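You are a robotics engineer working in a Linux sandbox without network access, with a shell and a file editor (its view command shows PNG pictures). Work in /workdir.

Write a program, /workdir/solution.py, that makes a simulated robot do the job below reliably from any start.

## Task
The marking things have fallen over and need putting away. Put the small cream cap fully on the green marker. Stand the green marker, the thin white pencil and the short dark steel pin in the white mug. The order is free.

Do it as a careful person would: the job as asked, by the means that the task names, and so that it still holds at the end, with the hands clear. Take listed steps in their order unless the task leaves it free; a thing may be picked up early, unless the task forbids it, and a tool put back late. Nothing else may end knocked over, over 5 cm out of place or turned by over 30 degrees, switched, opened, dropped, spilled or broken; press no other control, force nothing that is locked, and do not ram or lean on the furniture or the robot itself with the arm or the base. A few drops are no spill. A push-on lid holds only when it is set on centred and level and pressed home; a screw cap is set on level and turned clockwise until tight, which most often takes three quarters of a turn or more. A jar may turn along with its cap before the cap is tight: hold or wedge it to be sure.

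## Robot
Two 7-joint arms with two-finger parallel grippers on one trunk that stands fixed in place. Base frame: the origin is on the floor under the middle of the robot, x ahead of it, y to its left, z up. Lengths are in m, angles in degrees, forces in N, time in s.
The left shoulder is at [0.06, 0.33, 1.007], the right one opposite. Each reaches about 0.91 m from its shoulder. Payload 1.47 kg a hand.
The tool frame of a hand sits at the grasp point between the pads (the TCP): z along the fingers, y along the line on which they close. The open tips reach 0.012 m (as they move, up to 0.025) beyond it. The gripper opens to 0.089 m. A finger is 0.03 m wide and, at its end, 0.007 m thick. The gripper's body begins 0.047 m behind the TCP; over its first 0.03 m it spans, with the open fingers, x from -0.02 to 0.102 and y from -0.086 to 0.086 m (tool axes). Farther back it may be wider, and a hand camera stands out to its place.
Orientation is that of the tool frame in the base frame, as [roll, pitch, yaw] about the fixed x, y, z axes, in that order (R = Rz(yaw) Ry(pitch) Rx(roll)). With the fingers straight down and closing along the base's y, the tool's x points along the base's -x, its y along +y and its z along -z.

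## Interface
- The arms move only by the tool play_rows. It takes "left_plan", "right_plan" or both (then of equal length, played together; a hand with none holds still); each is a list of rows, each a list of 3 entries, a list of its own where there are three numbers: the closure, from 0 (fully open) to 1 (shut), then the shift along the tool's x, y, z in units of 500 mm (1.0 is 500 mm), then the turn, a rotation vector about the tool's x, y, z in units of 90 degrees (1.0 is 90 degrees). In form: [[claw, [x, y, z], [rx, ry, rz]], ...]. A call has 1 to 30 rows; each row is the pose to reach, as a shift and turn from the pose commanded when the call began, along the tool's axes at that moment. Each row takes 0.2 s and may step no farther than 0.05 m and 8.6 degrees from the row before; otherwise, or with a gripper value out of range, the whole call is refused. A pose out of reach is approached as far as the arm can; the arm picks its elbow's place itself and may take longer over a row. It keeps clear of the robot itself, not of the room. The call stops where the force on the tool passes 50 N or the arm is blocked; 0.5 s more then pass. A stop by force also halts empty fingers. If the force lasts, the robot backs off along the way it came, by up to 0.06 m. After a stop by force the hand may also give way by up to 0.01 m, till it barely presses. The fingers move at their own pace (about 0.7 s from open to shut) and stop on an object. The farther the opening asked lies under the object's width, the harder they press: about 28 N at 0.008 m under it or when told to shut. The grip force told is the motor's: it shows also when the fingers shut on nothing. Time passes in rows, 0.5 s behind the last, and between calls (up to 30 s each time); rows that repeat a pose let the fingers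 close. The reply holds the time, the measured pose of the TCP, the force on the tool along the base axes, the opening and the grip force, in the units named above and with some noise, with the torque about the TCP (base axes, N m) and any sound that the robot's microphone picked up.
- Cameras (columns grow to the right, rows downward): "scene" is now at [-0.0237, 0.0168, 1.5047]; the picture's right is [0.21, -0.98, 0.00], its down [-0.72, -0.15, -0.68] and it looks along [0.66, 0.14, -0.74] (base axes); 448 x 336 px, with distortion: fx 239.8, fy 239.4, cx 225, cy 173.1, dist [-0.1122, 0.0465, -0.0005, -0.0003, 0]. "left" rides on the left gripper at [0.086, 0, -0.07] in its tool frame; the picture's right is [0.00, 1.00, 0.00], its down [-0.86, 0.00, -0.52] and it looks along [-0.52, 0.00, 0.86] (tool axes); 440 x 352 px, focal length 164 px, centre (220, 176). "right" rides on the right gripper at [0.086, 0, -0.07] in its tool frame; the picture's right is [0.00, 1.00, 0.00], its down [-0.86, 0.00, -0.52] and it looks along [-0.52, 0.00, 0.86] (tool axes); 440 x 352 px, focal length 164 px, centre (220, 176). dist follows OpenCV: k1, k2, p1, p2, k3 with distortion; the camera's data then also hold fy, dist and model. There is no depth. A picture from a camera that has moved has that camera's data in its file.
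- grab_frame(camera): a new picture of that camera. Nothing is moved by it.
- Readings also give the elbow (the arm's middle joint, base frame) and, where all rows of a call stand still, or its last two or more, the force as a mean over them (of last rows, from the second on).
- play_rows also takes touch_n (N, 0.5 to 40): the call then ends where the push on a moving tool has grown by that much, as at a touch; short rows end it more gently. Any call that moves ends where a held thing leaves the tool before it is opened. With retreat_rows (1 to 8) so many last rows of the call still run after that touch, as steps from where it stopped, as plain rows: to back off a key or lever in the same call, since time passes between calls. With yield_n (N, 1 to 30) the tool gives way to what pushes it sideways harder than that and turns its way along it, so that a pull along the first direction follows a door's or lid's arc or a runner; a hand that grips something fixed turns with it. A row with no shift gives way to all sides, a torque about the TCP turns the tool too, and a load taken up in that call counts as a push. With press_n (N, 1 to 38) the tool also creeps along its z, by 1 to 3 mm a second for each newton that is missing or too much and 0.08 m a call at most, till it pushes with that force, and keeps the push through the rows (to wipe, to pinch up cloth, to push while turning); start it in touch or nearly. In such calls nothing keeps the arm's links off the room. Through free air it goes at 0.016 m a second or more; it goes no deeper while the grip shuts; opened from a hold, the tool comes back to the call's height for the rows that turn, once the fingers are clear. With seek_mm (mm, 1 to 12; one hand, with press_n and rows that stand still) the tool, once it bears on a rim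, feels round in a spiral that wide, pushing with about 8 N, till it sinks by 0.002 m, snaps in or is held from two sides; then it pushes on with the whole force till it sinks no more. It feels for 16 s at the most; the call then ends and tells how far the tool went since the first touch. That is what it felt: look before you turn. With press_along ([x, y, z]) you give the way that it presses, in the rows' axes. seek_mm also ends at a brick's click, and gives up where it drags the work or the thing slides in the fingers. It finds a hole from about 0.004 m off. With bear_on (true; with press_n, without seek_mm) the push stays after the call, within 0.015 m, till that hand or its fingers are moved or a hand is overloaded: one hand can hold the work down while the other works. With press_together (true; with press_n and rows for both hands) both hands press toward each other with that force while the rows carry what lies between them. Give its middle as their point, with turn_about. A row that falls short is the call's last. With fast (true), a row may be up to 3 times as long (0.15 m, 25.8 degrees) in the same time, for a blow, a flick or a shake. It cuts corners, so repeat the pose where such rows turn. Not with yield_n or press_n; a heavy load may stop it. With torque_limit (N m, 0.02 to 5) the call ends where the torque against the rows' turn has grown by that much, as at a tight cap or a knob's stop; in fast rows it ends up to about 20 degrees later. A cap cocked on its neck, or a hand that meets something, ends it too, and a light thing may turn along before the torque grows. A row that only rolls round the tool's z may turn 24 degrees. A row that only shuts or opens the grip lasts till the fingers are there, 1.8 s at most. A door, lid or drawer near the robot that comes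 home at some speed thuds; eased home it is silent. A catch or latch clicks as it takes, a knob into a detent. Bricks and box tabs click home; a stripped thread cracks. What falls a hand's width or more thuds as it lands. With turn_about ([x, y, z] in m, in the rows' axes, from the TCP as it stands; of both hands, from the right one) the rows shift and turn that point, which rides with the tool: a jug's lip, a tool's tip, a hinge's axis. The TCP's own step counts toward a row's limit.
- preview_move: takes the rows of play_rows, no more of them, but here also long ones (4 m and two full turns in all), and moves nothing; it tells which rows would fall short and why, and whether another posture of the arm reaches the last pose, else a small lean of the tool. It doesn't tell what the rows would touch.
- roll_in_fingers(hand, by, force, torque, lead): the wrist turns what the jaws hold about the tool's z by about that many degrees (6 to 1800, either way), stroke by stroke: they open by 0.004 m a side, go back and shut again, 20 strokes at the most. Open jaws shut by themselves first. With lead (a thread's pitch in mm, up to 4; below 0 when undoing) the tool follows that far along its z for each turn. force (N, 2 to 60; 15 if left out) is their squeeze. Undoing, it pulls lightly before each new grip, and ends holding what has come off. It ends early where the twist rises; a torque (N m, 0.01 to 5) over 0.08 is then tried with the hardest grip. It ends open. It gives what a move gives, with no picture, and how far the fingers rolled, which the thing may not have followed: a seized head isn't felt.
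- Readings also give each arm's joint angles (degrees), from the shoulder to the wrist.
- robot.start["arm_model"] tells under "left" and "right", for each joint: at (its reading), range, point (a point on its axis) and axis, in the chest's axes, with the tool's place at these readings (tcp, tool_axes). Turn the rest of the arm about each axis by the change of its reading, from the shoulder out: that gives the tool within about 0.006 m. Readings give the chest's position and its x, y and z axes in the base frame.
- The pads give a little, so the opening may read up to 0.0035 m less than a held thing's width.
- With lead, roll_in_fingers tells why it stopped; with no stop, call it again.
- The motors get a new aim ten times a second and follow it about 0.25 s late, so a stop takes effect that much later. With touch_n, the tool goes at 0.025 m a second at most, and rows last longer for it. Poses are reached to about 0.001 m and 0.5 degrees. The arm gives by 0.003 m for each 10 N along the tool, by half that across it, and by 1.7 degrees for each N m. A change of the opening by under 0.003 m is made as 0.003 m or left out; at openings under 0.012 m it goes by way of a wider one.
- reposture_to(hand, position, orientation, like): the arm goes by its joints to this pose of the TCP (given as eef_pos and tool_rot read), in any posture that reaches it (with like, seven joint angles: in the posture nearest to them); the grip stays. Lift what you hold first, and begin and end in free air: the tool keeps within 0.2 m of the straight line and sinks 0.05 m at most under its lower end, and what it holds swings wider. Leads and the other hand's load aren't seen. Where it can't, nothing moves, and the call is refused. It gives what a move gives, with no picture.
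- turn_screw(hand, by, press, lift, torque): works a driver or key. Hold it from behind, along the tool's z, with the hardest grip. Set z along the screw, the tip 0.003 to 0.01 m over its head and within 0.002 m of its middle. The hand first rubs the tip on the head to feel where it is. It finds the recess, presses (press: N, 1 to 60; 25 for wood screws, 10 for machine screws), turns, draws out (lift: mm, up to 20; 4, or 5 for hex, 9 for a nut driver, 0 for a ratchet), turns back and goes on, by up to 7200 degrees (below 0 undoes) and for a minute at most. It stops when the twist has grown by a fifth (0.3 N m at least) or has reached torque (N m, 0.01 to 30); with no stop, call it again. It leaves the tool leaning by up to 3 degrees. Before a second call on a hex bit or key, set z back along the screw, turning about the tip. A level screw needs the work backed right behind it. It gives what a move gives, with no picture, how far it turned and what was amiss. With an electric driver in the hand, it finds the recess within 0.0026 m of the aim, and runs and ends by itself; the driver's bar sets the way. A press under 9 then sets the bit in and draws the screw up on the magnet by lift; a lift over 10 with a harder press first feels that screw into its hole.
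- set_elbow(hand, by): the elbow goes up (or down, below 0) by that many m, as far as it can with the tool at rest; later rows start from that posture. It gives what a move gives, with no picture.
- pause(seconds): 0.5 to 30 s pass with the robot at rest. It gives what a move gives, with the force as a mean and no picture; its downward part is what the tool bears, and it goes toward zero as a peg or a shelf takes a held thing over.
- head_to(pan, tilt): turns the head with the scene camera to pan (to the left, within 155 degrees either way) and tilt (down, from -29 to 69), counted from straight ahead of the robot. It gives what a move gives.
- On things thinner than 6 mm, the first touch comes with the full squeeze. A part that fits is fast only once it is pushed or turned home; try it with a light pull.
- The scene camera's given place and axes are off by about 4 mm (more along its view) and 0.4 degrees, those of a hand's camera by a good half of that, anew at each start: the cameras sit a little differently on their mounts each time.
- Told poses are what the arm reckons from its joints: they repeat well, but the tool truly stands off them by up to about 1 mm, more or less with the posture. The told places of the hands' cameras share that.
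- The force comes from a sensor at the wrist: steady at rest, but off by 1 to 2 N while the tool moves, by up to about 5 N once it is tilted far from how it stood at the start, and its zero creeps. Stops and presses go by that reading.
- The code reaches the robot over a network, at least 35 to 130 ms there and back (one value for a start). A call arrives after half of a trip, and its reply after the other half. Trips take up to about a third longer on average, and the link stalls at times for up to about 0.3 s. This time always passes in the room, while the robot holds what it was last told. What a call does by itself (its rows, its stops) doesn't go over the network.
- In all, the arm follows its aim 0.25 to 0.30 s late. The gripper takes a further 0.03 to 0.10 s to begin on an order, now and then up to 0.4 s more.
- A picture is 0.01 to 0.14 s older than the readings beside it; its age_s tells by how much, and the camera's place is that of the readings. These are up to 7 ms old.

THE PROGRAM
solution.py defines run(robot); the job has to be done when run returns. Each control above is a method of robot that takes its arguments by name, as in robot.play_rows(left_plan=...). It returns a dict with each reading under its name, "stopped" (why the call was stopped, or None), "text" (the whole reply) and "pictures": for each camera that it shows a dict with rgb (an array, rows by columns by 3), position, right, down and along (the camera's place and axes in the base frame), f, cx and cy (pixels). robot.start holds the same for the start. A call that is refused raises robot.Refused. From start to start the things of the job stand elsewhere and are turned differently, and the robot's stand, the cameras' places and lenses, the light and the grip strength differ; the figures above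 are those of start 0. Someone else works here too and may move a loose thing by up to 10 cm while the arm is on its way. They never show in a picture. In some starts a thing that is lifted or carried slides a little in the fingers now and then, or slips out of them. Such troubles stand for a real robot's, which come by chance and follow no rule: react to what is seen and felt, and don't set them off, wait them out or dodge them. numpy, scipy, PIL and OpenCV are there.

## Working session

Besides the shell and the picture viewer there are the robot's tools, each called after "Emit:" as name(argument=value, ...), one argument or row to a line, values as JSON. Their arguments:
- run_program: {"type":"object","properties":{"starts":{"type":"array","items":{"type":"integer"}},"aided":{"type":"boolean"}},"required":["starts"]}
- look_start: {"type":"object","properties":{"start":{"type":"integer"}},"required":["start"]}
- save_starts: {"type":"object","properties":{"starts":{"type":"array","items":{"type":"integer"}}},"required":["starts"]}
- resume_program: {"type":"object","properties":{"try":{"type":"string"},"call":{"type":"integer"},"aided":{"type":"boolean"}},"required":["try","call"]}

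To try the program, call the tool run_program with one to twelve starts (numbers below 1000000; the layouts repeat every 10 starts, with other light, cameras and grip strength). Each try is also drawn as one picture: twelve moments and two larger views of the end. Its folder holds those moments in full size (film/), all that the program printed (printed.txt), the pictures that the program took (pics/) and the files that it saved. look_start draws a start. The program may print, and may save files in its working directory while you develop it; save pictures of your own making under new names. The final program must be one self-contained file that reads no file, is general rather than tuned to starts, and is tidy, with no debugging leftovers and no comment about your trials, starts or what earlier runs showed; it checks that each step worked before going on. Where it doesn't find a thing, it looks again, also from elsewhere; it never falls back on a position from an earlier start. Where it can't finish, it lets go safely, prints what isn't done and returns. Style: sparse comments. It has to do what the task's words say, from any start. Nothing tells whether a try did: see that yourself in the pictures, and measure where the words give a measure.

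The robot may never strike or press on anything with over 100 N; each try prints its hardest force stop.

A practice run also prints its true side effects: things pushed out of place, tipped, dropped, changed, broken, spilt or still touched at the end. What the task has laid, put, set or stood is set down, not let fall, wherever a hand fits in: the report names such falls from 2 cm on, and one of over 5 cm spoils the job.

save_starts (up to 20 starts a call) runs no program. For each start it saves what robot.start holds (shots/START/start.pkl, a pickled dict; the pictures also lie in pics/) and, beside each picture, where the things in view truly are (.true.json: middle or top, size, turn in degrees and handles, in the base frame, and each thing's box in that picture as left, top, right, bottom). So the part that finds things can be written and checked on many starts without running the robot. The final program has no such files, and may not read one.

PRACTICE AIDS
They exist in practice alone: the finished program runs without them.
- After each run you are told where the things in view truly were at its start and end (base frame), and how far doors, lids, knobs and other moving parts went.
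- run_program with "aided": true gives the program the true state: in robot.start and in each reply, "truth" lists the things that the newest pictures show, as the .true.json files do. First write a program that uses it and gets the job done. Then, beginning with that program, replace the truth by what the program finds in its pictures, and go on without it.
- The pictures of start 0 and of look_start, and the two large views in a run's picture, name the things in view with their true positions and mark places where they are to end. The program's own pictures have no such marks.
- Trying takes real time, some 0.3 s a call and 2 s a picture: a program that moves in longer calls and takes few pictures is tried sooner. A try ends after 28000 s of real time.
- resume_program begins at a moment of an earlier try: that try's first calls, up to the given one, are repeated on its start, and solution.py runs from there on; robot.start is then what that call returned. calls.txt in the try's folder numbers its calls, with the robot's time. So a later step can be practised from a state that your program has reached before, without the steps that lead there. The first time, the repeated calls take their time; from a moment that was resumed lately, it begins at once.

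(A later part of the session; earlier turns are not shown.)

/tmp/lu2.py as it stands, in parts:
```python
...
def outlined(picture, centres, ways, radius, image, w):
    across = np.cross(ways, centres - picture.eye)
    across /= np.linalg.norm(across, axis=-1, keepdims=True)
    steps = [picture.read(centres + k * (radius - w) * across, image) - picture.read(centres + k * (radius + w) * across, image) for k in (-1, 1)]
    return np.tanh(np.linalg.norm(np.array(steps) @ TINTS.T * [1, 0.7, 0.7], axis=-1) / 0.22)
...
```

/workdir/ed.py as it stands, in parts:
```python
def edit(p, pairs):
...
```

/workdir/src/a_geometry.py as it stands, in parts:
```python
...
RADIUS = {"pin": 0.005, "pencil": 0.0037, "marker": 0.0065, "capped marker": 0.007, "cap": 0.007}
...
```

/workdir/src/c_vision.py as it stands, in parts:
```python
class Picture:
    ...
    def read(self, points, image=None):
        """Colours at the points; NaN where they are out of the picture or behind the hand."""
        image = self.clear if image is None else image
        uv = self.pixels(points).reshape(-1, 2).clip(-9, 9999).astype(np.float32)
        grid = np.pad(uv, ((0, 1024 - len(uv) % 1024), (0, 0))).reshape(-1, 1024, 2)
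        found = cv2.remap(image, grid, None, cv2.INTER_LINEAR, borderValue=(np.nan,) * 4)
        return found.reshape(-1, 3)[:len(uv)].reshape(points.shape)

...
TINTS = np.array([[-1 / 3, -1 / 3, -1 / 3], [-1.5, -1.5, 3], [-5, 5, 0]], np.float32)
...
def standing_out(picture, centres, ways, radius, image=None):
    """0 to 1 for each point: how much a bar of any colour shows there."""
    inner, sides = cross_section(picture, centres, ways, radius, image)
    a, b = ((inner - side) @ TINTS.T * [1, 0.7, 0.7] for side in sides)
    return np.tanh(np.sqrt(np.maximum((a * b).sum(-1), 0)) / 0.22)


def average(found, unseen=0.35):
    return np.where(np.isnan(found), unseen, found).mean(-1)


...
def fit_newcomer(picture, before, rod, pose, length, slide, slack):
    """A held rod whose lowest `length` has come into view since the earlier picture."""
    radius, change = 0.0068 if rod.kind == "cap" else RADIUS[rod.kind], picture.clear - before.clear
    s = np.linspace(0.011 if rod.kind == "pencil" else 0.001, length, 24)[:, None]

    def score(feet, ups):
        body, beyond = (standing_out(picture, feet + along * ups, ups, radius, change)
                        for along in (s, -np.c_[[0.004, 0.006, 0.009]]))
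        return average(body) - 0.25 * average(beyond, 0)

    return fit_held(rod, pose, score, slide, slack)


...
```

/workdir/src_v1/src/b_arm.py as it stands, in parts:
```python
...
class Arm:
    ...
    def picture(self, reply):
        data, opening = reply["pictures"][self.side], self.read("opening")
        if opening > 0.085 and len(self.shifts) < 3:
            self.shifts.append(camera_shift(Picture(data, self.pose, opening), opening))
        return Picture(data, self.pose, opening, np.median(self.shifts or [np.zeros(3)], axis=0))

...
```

```bash
cd /workdir && sed -n 401,700p src/d_job.py; cat src/z_main.py; cat build.sh sm.sh ed.py
```

```text
        del self.lying[kind]
        arm.slide(0.03 * Z, 0.008)
        self.check_loads()

    def free_spots(self, count):
        spots = grid(self.table, 0.025).reshape(-1, 3)
        costs = (np.linalg.norm(flat(spots) - self.home, axis=1) + np.maximum(0.09 - self.margin(spots), 0) * 5
                 + np.maximum(0.05 - np.minimum(self.clearance(spots), self.leeway(spots)), 0) * 5)
        return spots[np.argsort(costs)[:count]]

    def put_down(self, arm):
        """Sets the held thing on a free place from which it is easy to take again."""
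        load = arm.load
        self.clear_for(arm, self.home)

        def placing(spot, yaw):
            R, standing = aim(yaw), load.up[2] < -0.8
            up = Z if standing else unit(flat(R @ load.up))
            R = swing(R @ load.up, up) @ R
            rod = Rod(load.kind, spot if standing else spot + RADIUS[load.kind] * Z - LENGTH[load.kind] / 2 * up, up)
            pose, points = Pose(rod.foot - R @ load.foot, R), rod.points()
            return (self.hand_cost(arm, pose, load.kind) + 2 * np.linalg.norm(flat(spot) - self.home)
                    + 2 * short_of(self.clearance(points).min(), 0.04) + short_of(self.leeway(points).min(), 0.03)
                    + 2 * short_of(self.margin(points).min(), 0.06)), rod, pose

        spots = self.free_spots(30)
        options = [cheapest(placing(spot, yaw) for spot in spots) for yaw in range(0, 360, 30)]
        _, rod, pose = cheapest((cost + cheapest(self.grasps(rod))[0], rod, pose) for cost, rod, pose in options)
        self.go(arm, pose.moved(0.025 * Z))
        self.lower(arm, pose, 0.005, 0.006)
        self.check_loads()
        arm.grip(arm.read("opening") + 0.008)
        self.lying[rod.kind] = rod
        arm.slide(0.04 * Z, 0.008)

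    # ---- capping

    def over(self, marker, left_pose, gap):
        """The right hand's pose with the cap in line over the marker's tip, the two hands closing crosswise."""
        arm, load = self.right, self.right.load
        side = unit(np.cross(marker.up, left_pose.R[:, 1]))
        own = np.column_stack([load.up, Y, np.cross(load.up, Y)])
        turns = [np.column_stack([marker.up, y, np.cross(marker.up, y)]) @ own.T for y in (side, -side)]
        poses = [Pose(marker.top + gap * marker.up - R @ load.foot, R) for R in turns]
        return min(poses, key=lambda pose: arm.strain(pose) + abs(arm.twist(pose)) / 300)

    def stations(self):
        """Poses for the left hand in which it holds the marker out, low over the table."""
        left, right = self.arms
        if right.load.up[2] < -0.8:  # the right hand comes down along the marker
            turns = [(aim(yaw, tilt), abs(yaw + 60) / 200 + abs(tilt - 65) / 100)
                     for yaw, tilt in product((-60, -30, -90), (65, 45))]
        else:  # the hands come from its two sides
            turns = [(aim(yaw, tilt) @ turn(X, -45), abs(yaw) / 200 + abs(tilt - 30) / 100)
                     for yaw, tilt in product((0, -25, 25), (30, 45))]
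        for spot, (R, cost) in product(self.free_spots(12), turns):
            pose = Pose(spot + 0.025 * Z - R @ left.load.foot, R)
            met = self.over(left.load.in_base(pose), pose, -SEAT)
            points = np.vstack([pose.to_base(left.outline()), met.to_base(right.outline())])
            yield (cost + left.strain(pose) + right.strain(met) + np.linalg.norm(flat(spot) - self.home)
                   + short_of(self.leeway(points).min(), 0.03)
                   + short_of(min(self.clearance(points).min(), points[:, 2].min() - self.table), 0.015)), pose

    def line_up(self, before, marker, cap):
        """Each hand's camera sees how far the other hand's thing is off; tells whether the marker's tip was seen."""
        left, right = self.arms
        for _ in range(5):
            goal = self.over(left.held, left.pose, GAP)
            self.go(right, goal)
            right.settle(goal)
            score, seen = fit_newcomer(left.look(), before, cap.in_base(right.pose), right.pose, 0.022, 0.021, 0.008)
            if score > 0.45:
                right.load = seen.in_tool(right.pose)
            if (right.held.foot - left.held.top) @ left.held.up < GAP - 0.004:
                continue  # the cap hides the tip
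            score, seen = fit_held_marker(right.look(), marker.in_base(left.pose), left.pose)
            if score < 0.15:
                return False
            if score > 0.42:
                seen.foot = seen.at((left.held.top - seen.top) @ seen.up)
                left.load = seen.in_tool(left.pose)
            miss = np.cross(right.held.foot - left.held.top, left.held.up)
            if np.linalg.norm(miss) < 0.0012 and angle(right.held.up, left.held.up) < 4:
                break
        return True

    def press_cap(self, offset):
        """Pushes the cap over the tip till it snaps or seats, and backs off if it does neither."""
        left, right = self.arms
        marker = left.held
        goal = self.over(marker, left.pose, 0.006)
        right.settle(goal.moved(goal.R[:, 1] * offset[0] + left.pose.R[:, 1] * offset[1]))
        start, zero = right.pose, right.read("wrist_force")

        def depth():
            return (left.held.top - right.held.foot) @ marker.up

        def push():
            return np.subtract(right.read("wrist_force"), zero) @ marker.up

        right.slide(-(0.006 + SEAT - 0.003) * marker.up, 0.003, touch_n=4)
        snapped = "snap" in right.heard
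        if depth() > SEAT - 0.012 or push() < 2:
            for _ in range(14):
                astray = depth() > SEAT + 0.012 or (push() > 5 and depth() < SEAT - 0.012)
                if astray or push() > (10 if snapped else 24):
                    break
                right.slide(-(0.0015 if snapped else 0.003) * marker.up)
                snapped = snapped or "snap" in right.heard
        self.capped = snapped or (push() > 20 and abs(depth() - SEAT) < 0.003)
        if not self.capped:
            right.play(right.line(right.pose, start, 0.008))
        for _ in range(12):
            if not self.capped or push() < 2:
                break
            right.slide(np.clip(push() * 0.0004, 0.001, 0.004) * marker.up)
        self.check_loads()

    def cap_marker(self):
        left, right = self.arms
        if not self.lying["cap"].upright or self.choose_grasp("cap")[-1]:  # this needs room for both hands
            self.pick("cap", keep=False)
        self.pick("marker")
        self.pick("cap")
        _, station = cheapest(self.stations())
        waiting = self.over(left.load.in_base(station), station, GAP).moved(-0.12 * Y)
        self.go(right, self.lifted_clear(right, waiting), 0.02)
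        self.go(left, station)
        before, marker, cap = left.look(), left.load, right.load
        for offset in 0.0015 * np.array([(0, 0), (0, 0), (1, 0), (-1, 0), (0, 1), (0, -1)]):
            if self.capped or not self.line_up(before, marker, cap):
                break
            self.press_cap(offset)
        if not self.capped:
            self.go(right, self.lifted_clear(right, waiting), 0.02)
            left.slide(0.04 * Z)  # the marker may have slid down to the table
            raise Setback("the cap did not go on")
        left.load.kind = "capped marker"
        right.grip(0.03)
        right.slide(-0.06 * right.pose.R[:, 2])
        self.put_down(left)

    # ---- standing things in the mug

    def holding(self, arm, rod, R):
        """The pose near the orientation R in which the arm holds its load as `rod` stands in the mug."""
        R = swing(R @ arm.load.up, rod.up) @ R
        return Pose(self.mug + rod.foot - R @ arm.load.foot, R)

    def stances(self, arm, avoid):
        """Ways to set the held thing down in the mug so that it leans steeply against the rim."""
        kind, other = arm.load.kind, self.other(arm)
        gap = 0.005 if kind == "pin" else 0.002
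        out = MUG_INNER - RADIUS[kind] - gap - (MUG_HEIGHT - MUG_FLOOR) * np.tan(np.radians(LEAN[kind]))
        outline = np.vstack([hand_points(opening) for opening in np.linspace(2 * RADIUS[kind], RELEASE[kind], 3)])
        ahead = heading(self.mug - arm.shoulder)
        for side in range(0, 360, 15):
            rod = Rod(kind, out * toward(side) + MUG_FLOOR * Z, turn(Z, side) @ turn(Y, LEAN[kind]) @ Z)
            apart = min([1] + [o.distance(rod.points()).min() for o in self.stood.values()])
            cost = 2 * short_of(apart, 0.025) + sum(angle(toward(side), flat(a.up)) < 40 for a in avoid)
            for swerve in (30, 37, 44):  # a level hand that points straight ahead would flip the wrist over
                pose = self.holding(arm, rod, aim(ahead - arm.sign * swerve, 90))
                points = pose.to_base(outline)
                yield (cost + max(arm.strain(pose), arm.strain(pose.moved(RISE))) + abs(swerve - 37) / 200
                       + short_of(self.clearance(points).min(), 0.008) + short_of(other.distance(points).min(), 0.03)
                       + short_of(points[:, 2].min() - self.table, 0.03) + 0.5 * pose.R[2, 2]
                       + 0.2 * abs(toward(side) @ pose.R[:, 1])), rod, pose

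    def lookouts(self, arm, work):
        """Poses from which this hand's camera sees the mug, and side on what the other hand holds over it."""
        other = self.other(arm)
        for yaw, distance in product(-arm.sign * np.arange(20, 121, 10), (0.23, 0.27, 0.32)):
            R = aim(yaw, 60)
            pose = Pose(self.mug + MUG_HEIGHT * Z + distance * (0.74 * Z - 0.67 * toward(yaw)) - R @ CAMERA, R)
            points = pose.to_base(hand_points(OPEN))
            gap = min(other.distance(points, at).min() for at in (work, work.moved(RISE), other.pose))
            yield (arm.strain(pose) + 2 * short_of(gap, 0.04) + short_of(self.leeway(points).min(), 0.01)
                   + 3 * distance - abs(toward(yaw) @ work.R[:, 1])), pose

    def let_go(self, arm, rod):
        """Leans the thing on the rim and draws the open fingers straight back, as rising ones might catch it."""
        arm.slide(0.001 * rod.up + 0.003 * (rod.kind != "pin") * unit(flat(rod.up)), 0.002)
        arm.grip(RELEASE[rod.kind])
        back = unit(np.maximum(-arm.pose.R[:, 2], [-1, -1, 0]))
        arm.slide(0.03 * back, 0.006)
        arm.slide(0.065 * back)
        arm.grip(OPEN)
        arm.slide(0.04 * Z)

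    def stand(self, arm):
        kind, other, avoid = arm.load.kind, self.other(arm), []
        if arm.load.up[0] < 0:  # a pin taken by its other end
            arm.load = arm.load.flipped()
        _, rod, pose = cheapest(self.stances(arm, avoid))
        self.go(arm, self.lifted_clear(arm, pose.moved(RISE - 0.085 * X)), 0.02)
        other.grip(OPEN)
        self.go(other, cheapest(self.lookouts(other, pose))[1], 0.03)
        before = other.look()
        self.mug = self.locate_mug([before])
        for _ in range(6):
            pose = self.holding(arm, rod, pose.R)
            self.go(arm, pose.moved(RISE))
            picture, held = other.look(), arm.held
            if np.linalg.norm(self.locate_mug([picture]) - self.mug) > 0.006:
                raise Setback("the mug has moved")
            score, seen = fit_newcomer(picture, before, held, arm.pose, 0.07, 0, 0.002)
            if score < (0.35 if kind == "pencil" else 0.5):
                raise Setback(f"the {kind} is not seen in the hand")
            if np.linalg.norm(seen.foot - held.foot) > 0.005:
                arm.load = seen.in_tool(arm.pose)
            else:
                arm.settle(pose.moved(RISE))
                above = self.lower(arm, pose, 0.008, 0.016, rod.up)
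                # A touch that comes early at several places is the floor: the thing has slid in the fingers.
                if not arm.holds(kind) or (above is not None and above < 0.008 + 0.005 * len(avoid)):
                    break
                avoid.append(rod)
                arm.play(arm.line(arm.pose, pose.moved(RISE), 0.015))
            _, rod, pose = cheapest(self.stances(arm, avoid))
        else:
            raise Setback(f"found no way down into the mug for the {kind}")
        self.let_go(arm, rod)
        pictures = [other.look(), arm.look()]
        self.mug = self.locate_mug(pictures[:1])
        score, rod = find_in_mug(pictures, self.mug, kind, rod)
        if score < STOOD_MATCH[kind]:
            raise Setback(f"the {kind} is not seen in the mug")
        self.stood[kind] = rod

    # ---- the whole job

    def free_hands(self):
        for arm in reversed(self.arms):
            if arm.pose.p[2] < self.table + 0.08:
                arm.slide(0.05 * Z)
        for arm in reversed(self.arms):
            if arm.load is not None:
                self.put_down(arm)

    def undone(self):
        return ["cap"] * (not self.capped) + [kind for kind in IN_MUG if kind not in self.stood]

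    def do(self, step):
        needed = ["marker", "cap"] if step == "cap" else [step]
        for kind in needed:
            if kind not in self.lying:
                raise NotFound(f"the {kind} is not to be seen")
        if step == "cap":
            self.cap_marker()
        elif self.mug is None:
            raise NotFound("the mug is not to be seen")
        else:
            self.stand(self.pick(step))

    def recount(self):
        """Whether the long things still stand in the mug; they may hide the pin, which is too short to fall out."""
        long = set(self.stood) - {"pin"}
        missing = long - set(self.look_in_mug(long))
        for kind in missing:
            del self.stood[kind]
        return not missing

    def work(self):
        failures, known, checked = Counter(), False, False
        while True:
            steps = [step for step in self.undone() if self.capped or step != "capped marker"]
            steps += ["check"] * (bool(self.stood) and not checked)
            step = next((step for step in steps if failures[step] < PATIENCE), None)
            if step is None:
                break
            try:
                if not known:
                    self.free_hands()
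                    self.survey()
                    known = True
                elif step == "check":
                    failures[step] += 4
                    checked = known = self.recount()
                else:
                    checked = False
                    self.do(step)
            except (Setback, self.robot.Refused) as why:
                print(f"{why}; looking again")
                failures[step] += 6 if isinstance(why, NotFound) else 1
                known = False

    def finish(self):
        for _ in range(3):
            with suppress(Setback, self.robot.Refused):
                self.free_hands()
        for arm in self.arms:
            with suppress(Setback, self.robot.Refused):
                if arm.load is not None:  # no free place was reached: straight down to the first touch
                    arm.slide((self.table - arm.pose.p[2]) * Z, 0.01, touch_n=3)
                    arm.grip(RELEASE["pencil"])
                    arm.slide(0.1 * Z)
                self.make_way(arm)
        for step in self.undone():
            print("Not done:", "the cap is not on the marker" if step == "cap" else f"the {step} is not in the mug")


def run(robot):
    job = Job(robot)
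    try:
        job.work()
    finally:
        job.finish()
#!/bin/bash
cd /workdir
if [ "$1" = final ]; then cat src/a_geometry.py src/b_arm.py src/c_vision.py src/d_job.py src/z_main.py > solution.py
else cat src/a_geometry.py src/b_arm.py src/c_vision.py src/d_job.py $1 src/e_dev.py > solution.py; fi
python -c "import ast;ast.parse(open('solution.py').read())" && wc -l solution.py
#!/bin/bash
for r in runs/$1_start*; do echo "${r#runs/} $(grep END $r/log.txt | sed -E "s/.*END//; s/'(plate|mug)': \([^)]*\),?//g; s/[{}' ]//g; s/low/ low /; s/cpu.*//")  $(grep -c 'press_cap False' $r/log.txt)"; grep -E "SETBACK|REFUSED|force|blocked|CRASH|thud" $r/log.txt | cut -c1-120 | sed 's/^/     /' | head -8; done
def edit(p, pairs):
    s=open(p).read()
    for a,b in pairs:
        if isinstance(a,tuple):
            i=s.index(a[0]); j=s.index(a[1],i) if a[1] else len(s); s=s[:i]+b+s[j:]
        else:
            assert s.count(a)==1,(a,s.count(a)); s=s.replace(a,b)
    open(p,'w').write(s)
```

```bash
cd /workdir && cat src/a_geometry.py src/b_arm.py src/e_dev.py
```

```text
"""Caps the green marker and stands it, the pencil and the steel pin in the mug."""
from collections import Counter, defaultdict
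from contextlib import suppress
from dataclasses import dataclass, replace
from functools import lru_cache, partial
from itertools import product

import cv2
import numpy as np
from scipy import ndimage
from scipy.spatial.transform import Rotation

X, Y, Z = np.eye(3)

OPEN = 0.089
TIP = 0.0248  # how far the nearly shut fingertips reach beyond the TCP
REACH = 0.82  # from the shoulder, for a grasp on the table
CAMERA = np.array([0.086, 0, -0.07])
CAMERA_AXES = np.array([[0, 1, 0], [-0.8558, 0, -0.5173], [-0.5173, 0, 0.8558]])
LENGTH = {"pin": 0.095, "pencil": 0.146, "marker": 0.141, "capped marker": 0.164, "cap": 0.055}
RADIUS = {"pin": 0.005, "pencil": 0.0037, "marker": 0.0065, "capped marker": 0.007, "cap": 0.007}
JAWS = {kind: 2 * radius + (0.02 if kind == "cap" else 0.014) for kind, radius in RADIUS.items()}
SEAT = 0.032  # how far the cap goes over the marker's tip
LEAN = {"pin": 15, "pencil": 7, "capped marker": 7}  # steep enough not to slide in the mug
RELEASE = {"pin": JAWS["pin"], "pencil": 0.045, "capped marker": 0.045}
# Where things are gripped, from their foot. The rib near the cap's end must stay clear of the pads: it hangs on them.
HOLDS = {"pin": [0.091], "pencil": [0.12, 0.11], "capped marker": [0.121, 0.114], "marker": [0.068, 0.06],
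         "cap": [0.04]}
MUG_HEIGHT, MUG_FLOOR, MUG_INNER, MUG_OUTER, MUG_HANDLE = 0.080, 0.004, 0.038, 0.043, 0.076
GAP = 0.017  # between tip and cap while they are lined up
RISE = (MUG_HEIGHT + 0.03) * Z  # from the mug's floor to clear above its rim
# Where the hands look the table over from, as (x, y to their own side, tilt); later sets if something is missing.
VIEWS = [[(0.44, 0.19, 35), (0.44, 0.05, 35), (0.5, 0.11, 50)], [(0.38, 0.12, 15), (0.56, 0.06, 40)],
         [(0.42, 0.3, 25), (0.56, 0.26, 45)]]
EASY = np.array([14, -43, -18, 125, -4, 61, -21.0])  # a posture far from the ends of all joints
MATCH, MUG_MATCH, STOOD_MATCH = 0.42, 0.34, {"pin": 0.25, "pencil": 0.22, "capped marker": 0.15}
PATIENCE = 12


def unit(v):
    return np.asarray(v, float) / np.linalg.norm(v)


def turn(axis, degrees):
    return Rotation.from_rotvec(unit(axis) * np.radians(degrees)).as_matrix()


def swing(a, b):
    """The smallest rotation that takes direction a to b."""
    axis = np.cross(a, b)
    if np.linalg.norm(axis) < 1e-9:
        return np.eye(3) if a @ b > 0 else turn(np.cross(a, [0.3, 0.5, 0.8]), 180)
    return turn(axis, angle(a, b))


def angle(a, b):
    return np.degrees(np.arctan2(np.linalg.norm(np.cross(a, b)), np.dot(a, b)))


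def heading(v):
    return np.degrees(np.arctan2(v[1], v[0]))


def toward(degrees):
    return np.array([np.cos(np.radians(degrees)), np.sin(np.radians(degrees)), 0.0])


def flat(v):
    return np.asarray(v) * [1, 1, 0]


def aim(yaw, tilt=0.0):
    """Fingers down with the camera on the side `yaw`, then raised toward that side by `tilt`."""
    return turn(Z, yaw) @ turn(Y, -tilt) @ np.diag([1.0, -1.0, -1.0])


@dataclass
class Pose:
    p: np.ndarray
    R: np.ndarray

    def moved(self, shift):
        return Pose(self.p + shift, self.R)

    def to_base(self, points):
        return points @ self.R.T + self.p


@dataclass
class Rod:
    """A thin thing. Its foot is the pencil's point, the marker's butt or the cap's mouth."""
    kind: str
    foot: np.ndarray
    up: np.ndarray

    def at(self, s):
        return self.foot + np.multiply.outer(s, self.up)

    @property
    def top(self):
        return self.at(LENGTH[self.kind])

    @property
    def middle(self):
        return self.at(LENGTH[self.kind] / 2)

    @property
    def upright(self):
        return abs(self.up[2]) > 0.7

    def points(self):
        return self.at(np.linspace(0, LENGTH[self.kind], 16))

    def flipped(self):
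        return Rod(self.kind, self.top, -self.up)

    def in_tool(self, pose):
        return Rod(self.kind, pose.R.T @ (self.foot - pose.p), pose.R.T @ self.up)

    def in_base(self, pose):
        return Rod(self.kind, pose.to_base(self.foot), pose.R @ self.up)

    def distance(self, points):
        return segment_distance(points, self.foot, self.top) - RADIUS[self.kind]


def segment_distance(points, a, b):
    t = np.clip((points - a) @ (b - a) / ((b - a) @ (b - a)), 0, 1)
    return np.linalg.norm(points - a - t[..., None] * (b - a), axis=-1)


def ring_distance(points, centre, inner, outer, height):
    """Distance to a tube that stands at `centre`."""
    d = points - centre
    r = np.hypot(d[..., 0], d[..., 1])
    side, above = np.maximum(r - outer, inner - r), d[..., 2] - height
    return np.hypot(np.maximum(side, 0), np.maximum(above, 0)) + np.minimum(np.maximum(side, above), 0)


def hand_boxes(opening):
    """The hand as boxes in its tool frame: (x from, x to, y from, y to, z from, z to)."""
    w = opening / 2
    tip = TIP if opening < 0.06 else 0.015
    boxes = [(-0.022, 0.022, -0.045, 0.045, -0.075, -0.047), (-0.038, 0.038, -0.052, 0.052, -0.2, -0.075),
             (0.03, 0.103, -0.016, 0.016, -0.1, -0.052)]
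    for s in (-1, 1):
        boxes += [(-0.016, 0.016, s * w, s * (w + 0.008), tip - 0.025, tip),
                  (-0.016, 0.016, s * w, s * (w + 0.017), tip - 0.05, tip - 0.025),
                  (-0.02, 0.02, s * w / 2, s * (0.05 + 0.8 * w), -0.09, tip - 0.05)]
    return boxes


def tip_depth(R):
    """How far below the TCP the lowest corner of the nearly shut fingers is."""
    return -TIP * R[2, 2] + 0.015 * abs(R[2, 0])


@lru_cache(maxsize=64)
def hand_points(opening):
    points = []
    for box in hand_boxes(opening):
        step = 0.01 if box[5] > 0.01 else 0.022
        spans = [np.linspace(a, b, 2 + int(abs(b - a) / step)) for a, b in zip(box[::2], box[1::2])]
        points += product(*spans)
    # The offset wrist joint may hang out to any side.
    points += [0.12 * toward(a) - 0.25 * Z for a in range(0, 360, 30)]
    return np.array(points)


class Setback(Exception):
    """A step did not work; look again and try anew."""


class NotFound(Setback):
    pass


class Arm:
    def __init__(self, robot, state, side):
        self.robot, self.state, self.side = robot, state, side
        self.sign = 1 if side == "left" else -1
        self.model = {name: np.array(value) for name, value in robot.start["arm_model"][side].items()}
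        self.shoulder = state["chest position"] + self.model["point"][0]
        self.asked = self.read("opening")
        self.load = None
        self.heard = ""
        self.shifts = []
        self.missed = []

    def read(self, name):
        return self.state[f"{self.side}_{name}"]

    @property
    def pose(self):
        R = Rotation.from_euler("xyz", self.read("tool_rot"), degrees=True).as_matrix()
        return Pose(np.array(self.read("eef_pos")), R)

    @property
    def held(self):
        return self.load.in_base(self.pose)

    def outline(self):
        points = hand_points(self.read("opening"))
        return points if self.load is None else np.vstack([points, self.load.points()])

    def picture(self, reply):
        data, opening = reply["pictures"][self.side], self.read("opening")
        if opening > 0.085 and len(self.shifts) < 3:
            self.shifts.append(camera_shift(Picture(data, self.pose, opening), opening))
        return Picture(data, self.pose, opening, np.median(self.shifts or [np.zeros(3)], axis=0))

    def look(self):
        return self.picture(self.robot.grab_frame(camera=self.side))

    def distance(self, points, pose=None):
        """From this arm as it stands, or as it would with the hand at `pose`."""
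        elbow = np.array(self.read("elbow")) if pose is None else self.shoulder + [0.15, 0, 0.25]
        pose = pose or self.pose
        wrist = pose.to_base(-0.25 * Z)
        parts = [(pose.p, pose.to_base(-0.06 * Z), 0.03), (pose.to_base(-0.08 * Z), wrist, 0.06),
                 (pose.to_base(-0.08 * Z), pose.to_base(CAMERA), 0.025), (wrist, elbow, 0.09),
                 (pose.to_base(-0.05 * Z + 0.05 * Y), pose.to_base(-0.05 * Z - 0.05 * Y), 0.03)]
        if self.load is not None:
            parts.append((pose.to_base(self.load.foot), pose.to_base(self.load.top), 0.008))
        return np.min([segment_distance(points, a, b) - r for a, b, r in parts], axis=0)

    def spare_reach(self, pose):
        z = pose.R[:, 2]
        d = pose.p - 0.247 * z - self.shoulder
        return 0.64 - np.hypot(d @ z, np.linalg.norm(np.cross(d, z)) - 0.076)

    def untwisted(self, p, z):
        """The orientation with the fingers along z and the last joint near the middle of its range."""
        R = aim(heading(p - self.shoulder), 45)
        return swing(R[:, 2], z) @ R

    def twist(self, pose):
        return heading(self.untwisted(pose.p, pose.R[:, 2]).T @ pose.R[:, 0])

    def posed(self, joints):
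        """The tool's pose and the elbow's place at these joint angles."""
        model = self.model
        p, R, elbow = model["tcp"], model["tool_axes"].T, model["point"][3]
        turns = Rotation.from_rotvec(model["axis"] * np.radians(joints - model["at"])[:, None]).as_matrix()
        for k, (T, point) in reversed(list(enumerate(zip(turns, model["point"])))):
            p, R, elbow = T @ (p - point) + point, T @ R, T @ (elbow - point) + point if k < 3 else elbow
        return Pose(p + self.state["chest position"], R), elbow + self.state["chest position"]

    def reposture(self, joints):
        pose, _ = self.posed(joints)
        orientation = Rotation.from_matrix(pose.R).as_euler("xyz", degrees=True)
        self.take(self.robot.reposture_to(hand=self.side, position=pose.p.tolist(), orientation=orientation.tolist(),
                                          like=joints.tolist()))

    def wound_up(self):
        """Whether shoulder or wrist have flipped over, toward the ends of their ranges."""
        joints = self.read("joint angles")
        return max(abs(joints[0]), abs(joints[2]), abs(joints[4])) > 100 or joints[5] < 0

    def strain(self, pose):
        """0 for an easy pose, 1 and more where the arm is unlikely to get."""
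        outward = unit(flat(pose.p - self.shoulder))
        missed = sum(np.linalg.norm(m.p - pose.p) < 0.15 and np.abs(m.R - pose.R).max() < 0.3 for m in self.missed)
        return (missed + max(0, 1 - self.spare_reach(pose) / 0.03) + max(0, abs(self.twist(pose)) - 140) / 25
                + max(0, angle(pose.R[:, 2], unit(outward - 1.5 * Z)) - 50) / 25)

    def line(self, a, b, step=0.035):
        """Poses from a to b, turning the way round that the last joint allows."""
        ta, tb = self.twist(a), self.twist(b)
        za, zb = a.R[:, 2], b.R[:, 2]
        tilt = Rotation.from_matrix(swing(za, zb)).as_rotvec()
        sweep = angle(za, zb) + abs(tb - ta + heading(a.p - self.shoulder) - heading(b.p - self.shoulder))
        n = int(np.ceil(max(np.linalg.norm(b.p - a.p) / step, sweep / 6.5, 1)))
        poses = []
        for t in np.linspace(0, 1, n + 1)[1:]:
            p = a.p + t * (b.p - a.p)
            z = Rotation.from_rotvec(t * tilt).apply(za)
            poses.append(Pose(p, self.untwisted(p, z) @ turn(Z, ta + t * (tb - ta))))
        return poses

    def play(self, poses, **options):
        """Runs through the poses; tells why the arm stopped early, or None."""
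        start = self.pose
        rows, last = [], start
        for pose in poses:
            step = Rotation.from_matrix(last.R.T @ pose.R).as_rotvec()
            n = int(np.ceil(max(np.degrees(np.linalg.norm(step)) / 8, np.linalg.norm(pose.p - last.p) / 0.045, 1)))
            rows += [Pose(last.p + (pose.p - last.p) * k / n, last.R @ Rotation.from_rotvec(step * k / n).as_matrix())
                     for k in range(1, n + 1)]
            last = pose
        turns = [Rotation.from_matrix(start.R.T @ r.R).as_rotvec(degrees=True) for r in rows[:30]]
        count = next((k for k, w in enumerate(turns) if np.linalg.norm(w) > 165), len(turns))
        stopped = self.send([(start.R.T @ (r.p - start.p), w) for r, w in zip(rows[:count], turns)], **options)
        if stopped or count == len(rows) or np.linalg.norm(self.pose.p - rows[count - 1].p) > 0.02:
            return stopped
        return self.play(rows[count:], **options)

    def travel(self, poses):
        """Plays a free move in parts and keeps the elbow up, which sinks while the hand is near level."""
        while poses:
            count = next((k for k, pose in enumerate(poses) if k >= 8 and pose.R[2, 2] > -0.5), len(poses))
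            stopped = self.play(poses[:count])
            if stopped or np.linalg.norm(self.pose.p - poses[count - 1].p) > 0.02:
                return stopped
            sunk, poses = self.shoulder[2] + 0.16 - self.read("elbow")[2], poses[count:]
            if sunk > 0 and self.pose.R[2, 2] > -0.6:
                with suppress(self.robot.Refused):
                    self.take(self.robot.set_elbow(hand=self.side, by=sunk + 0.08))

    def send(self, rows, **options):
        closure = float(np.clip(1 - self.asked / OPEN, 0, 1))
        plan = [[closure, (np.asarray(d) / 0.5).tolist(), (np.asarray(w) / 90).tolist()] for d, w in rows]
        return self.take(self.robot.play_rows(**{f"{self.side}_plan": plan}, **options))

    def take(self, reply):
        self.state.update(reply)
        self.heard = str(reply.get("heard", ""))
        return reply["stopped"]

    def slide(self, shift, step=0.02, **options):
        """A straight move from the commanded pose."""
        d = self.pose.R.T @ shift
        n = int(np.clip(np.ceil(np.linalg.norm(d) / step), 1, 30))
        return self.send([(d * k / n, np.zeros(3)) for k in range(1, n + 1)], **options)

    def settle(self, goal):
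        for _ in range(2):
            pose = self.pose
            there = np.linalg.norm(goal.p - pose.p) < 0.0008 and np.abs(goal.R - pose.R).max() < 0.01
            if there or self.play([goal]):
                return

    def grip(self, opening):
        if opening == self.asked:
            return
        self.asked = opening
        if opening > 0:
            self.load = None
        self.send([(np.zeros(3), np.zeros(3))] * 3)

    def holds(self, kind):
        return abs(self.read("opening") - 2 * RADIUS[kind]) < 0.0035

import pickle, sys, traceback, time
NAMES = {"pin": "steel pin", "pencil": "mechanical pencil", "marker": "timber marker", "cap": "marker cap", "capped marker": "timber marker"}
FAULT = globals().get('FAULT', None)
class Spy:
    def __init__(s, robot):
        s._r = robot; s.start = robot.start; s.Refused = robot.Refused; s.T = {t['name']: t for t in robot.start.get('truth', [])}; s.job = None; s.low = 9; s.rel = {}; s.k = 0; s.log = open('log.txt', 'w')
    def say(s, *a):
        print(f'[{s.k}]', *a, file=s.log, flush=True)
    def __getattr__(s, name):
        def call(**kw):
            try: rep = getattr(s._r, name)(**kw); s.k += 1
            except s.Refused as e: s.say('REFUSED', name, e); raise
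            if name == 'set_elbow': s.say('elbow', kw['hand'], round(kw['by'], 3), rep[kw['hand'] + '_elbow'], np.round(rep[kw['hand'] + '_joint angles']).astype(int).tolist())
            s.low = min(s.low, *[rep.get(x + '_elbow', [0, 0, 9])[2] for x in ('left', 'right')])
            new = {t['name']: t for t in rep.get('truth', [])}
            if rep.get('heard') or (rep['stopped'] and 'as much as was asked' not in rep['stopped']): s.say('heard', rep.get('heard'), 'stop', (rep['stopped'] or '')[:110])
            held = {}
            for arm in s.job.arms:
                if arm.load is not None and arm.side + '_eef_pos' in rep:
                    held[NAMES[arm.load.kind]] = Pose(np.array(rep[arm.side + '_eef_pos']), Rotation.from_euler('xyz', rep[arm.side + '_tool_rot'], degrees=True).as_matrix()), arm
            mine = {NAMES[a.load.kind] for a in s.job.arms if a.load} | ({'marker cap'} if s.job.capped else set())
            for n, t in new.items():
                if n in held:
                    pose, arm = held[n]
                    r = pose.R.T @ (np.array(t['centre']) - pose.p); key = (n, arm.side)
                    if key not in s.rel or np.linalg.norm(r - s.rel[key]) > 0.003:
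                        m = arm.load.middle if arm.load.kind != 'capped marker' else None
                        s.say('in hand', n, arm.side, np.round(r * 1000, 1), 'model', None if m is None else np.round(m * 1000, 1), 'tilt', t['tilt'], 'exp', round(angle(pose.R @ arm.load.up, Z)), 'op', rep[arm.side + '_opening']); s.rel[key] = r
                elif n in s.T and np.linalg.norm(np.subtract(t['centre'], s.T[n]['centre'])) > 0.0025 and n not in mine:
                    s.say('MOVED', n, s.T[n]['centre'], '->', t['centre'], 'yaw', s.T[n]['yaw'], t['yaw'], 'tilt', s.T[n]['tilt'], t['tilt'], sys._getframe(3).f_code.co_name, sys._getframe(4).f_code.co_name)
            s.T.update(new)
            return rep
        return call

def instrument(spy):
    G = globals(); count = [0]
    def verr(kind, rod):
        t = spy.T.get(NAMES[kind])
        if t is None or rod is None or rod.foot is None: return ''
        mid = rod.at(LENGTH['marker'] / 2) if kind == 'capped marker' else rod.middle
        return f"err {np.round((mid - t['centre']) * 1000, 1)} tilt {t['tilt']} hd {heading(rod.up):.0f}/{(t['yaw'] + 270) % 360 - 180:.0f}"
    def wrap(name, fmt):
        f = G[name]
        def g(*a, **k):
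            r = f(*a, **k)
            if sys._getframe(1).f_code.co_name not in ('find_lying', '<genexpr>', '<listcomp>') or name == 'mouth_sign': spy.say(name, sys._getframe(1).f_code.co_name, fmt(a, r))
            return r
        G[name] = g
    wrap('find_lying', lambda a, r: f'{a[1]} n={len(a[0])} {r[0]:.2f} {verr(a[1], r[1])}')
    wrap('fit_lying', lambda a, r: f'{a[1].kind} {r[0]:.2f} {verr(a[1].kind, r[1])}')
    wrap('find_standing_cap', lambda a, r: f'n={len(a[0])} {r[0]:.2f} {verr("cap", r[1])}')
    def mugerr(m):
        t = spy.T.get('water mug')
        return '' if t is None or m is None else np.round((m - (np.array(t['centre']) - 0.016 * toward(t['yaw'])))[:2] * 1000, 1)
    wrap('find_mug', lambda a, r: f'n={len(a[0])} {r[0]:.2f} {mugerr(r[1])} table {a[1]:.4f}')
    wrap('find_in_mug', lambda a, r: f'{a[2]} n={len(a[0])} {r[0]:.2f} lean {angle(r[1].up, Z):.0f} true {spy.T.get(NAMES[a[2]], {}).get("tilt")}')
    wrap('mouth_sign', lambda a, r: f'{r:.2f} hd {heading(a[1].up):.0f}')
    wrap('fit_newcomer', lambda a, r: f'{a[2].kind} {r[0]:.2f} dfoot {np.round(a[3].R.T @ (r[1].foot - a[2].foot) * 1000, 1)} dang {angle(r[1].up, a[2].up):.1f}')
    wrap('fit_held_marker', lambda a, r: f'{r[0]:.2f} dtop {np.round(a[2].R.T @ (r[1].top - a[1].top) * 1000, 1)} dang {angle(r[1].up, a[1].up):.1f}')
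    look = Arm.look
    def look2(arm):
        P = look(arm); count[0] += 1
        names = [sys._getframe(k).f_code.co_name for k in range(1, 4)]
        tag = [n for n in names if n not in ('view', '<listcomp>')][0]
        job = spy.job
        pickle.dump(dict(rgb=np.round(np.exp(P.whole) - 10).astype(np.uint8), f=P.f, centre=P.centre, side=arm.side, truth=dict(spy.T), shift=np.median(arm.shifts, axis=0), k=spy.k, table=job.table, mug=job.mug,
                         rods={k: (r.foot, r.up) for k, r in job.lying.items()}, stood=list(job.stood), loads={a.side: (a.load.kind, a.load.foot, a.load.up) for a in job.arms if a.load},
                         state={k: v for k, v in job.state.items() if k not in ('pictures', 'truth', 'text', 'arm_model')}), open(f'p{count[0]:03d}_{tag}.pkl', 'wb'))
        return P
    Arm.look = look2
    def trace(name, fmt=lambda a, r: ''):
        f = getattr(Job, name)
        def g(*a, **k):
            if name in ('stand', 'pick', 'survey', 'cap_marker', 'put_down'): checkpoint(a[0], spy, name)
            try: r = f(*a, **k)
            except Setback as e:
                if 'get there' in str(e) and not getattr(e, 'told', 0): spy.say([x.read('joint angles') for x in a[0].arms], [x.read('eef_pos') for x in a[0].arms])
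                if not getattr(e, 'told', 0): spy.say('SETBACK', name, e); e.told = 1
                raise
            spy.say('done', name, fmt(a, r)); return r
        setattr(Job, name, g)
    trace('choose_grasp', lambda a, r: f'{a[1]} {r[0].side} {r[2]} interim {r[3]} cost {cheapest(a[0].grasps(a[0].lying[a[1]]))[0]:.2f} yaw {heading(r[1].R[:, 0]):.0f}')
    route = Job.route
    def route2(job, arm, goal):
        way = route(job, arm, goal); start = arm.pose
        if way is None: spy.say('BLOCKED', arm.side, sys._getframe(2).f_code.co_name, goal.p.round(3), job.other(arm).pose.p.round(3)); return way
        r = job.room(arm, [p for a, b in zip([start] + way, way) for p in arm.line(a, b, 0.012)]).min(1)
        if r[3] < 0.012 or min(r[0], r[2]) < -0.001: spy.say('TIGHT', arm.side, sys._getframe(2).f_code.co_name, np.round(r * 1000), 'start', np.round(job.room(arm, [start]).min(1) * 1000), 'goal', np.round(job.room(arm, [goal]).min(1) * 1000))
        return way
    Job.route = route2
    trace('lower', lambda a, r: r if r is None else round(r * 1000, 1))
    trace('press_cap', lambda a, r: a[0].capped)
    for n in ('survey', 'pick', 'grasp', 'put_down', 'cap_marker', 'stand'): trace(n)
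    trace('unwind', lambda a, r: f'{a[1].side} load {a[1].load and a[1].load.kind}')

def checkpoint(job, spy, name):
    pack = lambda r: r and (r.kind, r.foot.tolist(), r.up.tolist())
    d = dict(k=spy.k, table=float(job.table), felt=job.table_felt, capped=job.capped, mug=None if job.mug is None else job.mug.tolist(), home=None if job.home is None else job.home.tolist(),
             lying=[pack(r) for r in job.lying.values()], stood=[pack(r) for r in job.stood.values()], arms=[(a.asked, pack(a.load), np.array(a.shifts).tolist()) for a in job.arms], T=spy.T,
             margin=None if job.margin is None else np.round(job.margin(grid(0, 0.005)), 3).tolist())
    open(f'ck{spy.k:03d}_{name}.txt', 'w').write(repr(d))

def restored(spy, d):
    job = Job.__new__(Job); job.robot = spy; job.state = dict(spy.start); spy.k = d['k']; spy.T = {**d['T'], **spy.T}
    job.left, job.right = job.arms = [Arm(spy, job.state, side) for side in ("left", "right")]
    rod = lambda t: t and Rod(t[0], np.array(t[1]), np.array(t[2]))
    job.table, job.table_felt, job.capped = d['table'], d['felt'], d['capped']; job.mug, job.home = np.array(d['mug']), np.array(d['home'])
    job.lying, job.stood = ({t[0]: rod(t) for t in d[n]} for n in ('lying', 'stood')); job.mistaken = defaultdict(list); job.decoy = lambda *a: 0
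    for a, (asked, load, shifts) in zip(job.arms, d['arms']): a.asked, a.load, a.shifts = asked, rod(load), [np.array(x) for x in shifts]
    M = np.array(d['margin'])
    job.margin = lambda at: ndimage.map_coordinates(M, np.moveaxis(at[..., :2] - SEARCH[:, 0], -1, 0) / 0.005, order=1, cval=-1)
    return job

def run(robot):
    spy = Spy(robot); instrument(spy); t0 = time.process_time()
    job = restored(spy, CK) if 'CK' in globals() else Job(spy); spy.job = job
    try:
        if not (FAULT and FAULT(job, spy)): job.work(); job.finish()
    except Exception:
        spy.say('CRASH', traceback.format_exc()); print('CRASH')
    spy.say('END', {k.split()[-1]: (v['tilt'], v['foot_top_z'][0]) for k, v in spy.T.items() if 'board' not in k}, 'low', spy.low, 'cpu', round(time.process_time() - t0), 'time', job.state['time_s'])
```

```bash
cd /workdir && cp -r src src_v2 && python - <<'E'
from ed import edit
edit('src/c_vision.py', [
('''def average(found, unseen=0.35):''', '''def outlined(picture, centres, ways, radius, image):
    """0 to 1 for each point: how clearly both edges of a bar show there, however it is shaded."""
    across = np.cross(ways, centres - picture.eye)
    across /= np.linalg.norm(across, axis=-1, keepdims=True)
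    inner, outer = (np.array([picture.read(centres + k * (radius + d) * across, image) for k in (-1, 1)])
                    for d in (-0.001, 0.001))
    return np.tanh(np.linalg.norm((inner - outer) @ TINTS.T * [1, 0.7, 0.7], axis=-1) / 0.22).min(0)


def average(found, unseen=0.35):'''),
('''    radius, change = 0.0068 if rod.kind == "cap" else RADIUS[rod.kind], picture.clear - before.clear
''', '''    shown, radius = (outlined, 0.0072) if rod.kind == "cap" else (standing_out, RADIUS[rod.kind])
    change = picture.clear - before.clear
'''),
('''        body, beyond = (standing_out(picture, feet + along * ups, ups, radius, change)
''', '''        body, beyond = (shown(picture, feet + along * ups, ups, radius, change)
'''),
])
E
./build.sh /tmp/f5.py; cat /tmp/f5.py
```

```text
1598 solution.py
def FAULT(job, spy):
    import os, re
    n = int(re.search(r'start(\d+)', os.getcwd()).group(1)); rng = np.random.default_rng(n)
    job.survey(); arm = job.pick('cap')
    spot = job.free_spots(60)[rng.integers(60)]
    R = aim(rng.uniform(-30, 120), 40)
    pose = Pose(spot + 0.014 * Z - R @ arm.load.foot, R)
    job.go(arm, pose.moved(0.04 * Z)); arm.slide(-0.04 * Z); arm.grip(0.05); arm.slide(0.06 * Z)
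    press = job.press_cap
    def logged(offset):
        r = job.right; a = r.pose
        spy.say('PRESS dist', round(0.64 - r.spare_reach(a), 3), np.round(r.read('joint angles')).astype(int).tolist(), r.read('elbow'), 'z', a.R[:, 2].round(2), 'left', np.round(job.left.read('joint angles')).astype(int).tolist())
        slide = r.slide
        def s2(shift, *x, **k):
            p = r.pose.p; out = slide(shift, *x, **k)
            spy.say('  slide', round(np.linalg.norm(shift) * 1000, 1), 'did', np.round(job.left.pose.R.T @ (r.pose.p - p) * 1000, 1), r.read('wrist_force'), re.sub(r'(?s)time_s.*', '', job.state['text'])[:200].strip()); return out
        r.slide = s2
        try: press(offset)
        finally: del r.slide
    job.press_cap = logged
    job.stood = {}; undone = job.undone
    job.undone = lambda: [] if job.capped else ['cap']
```

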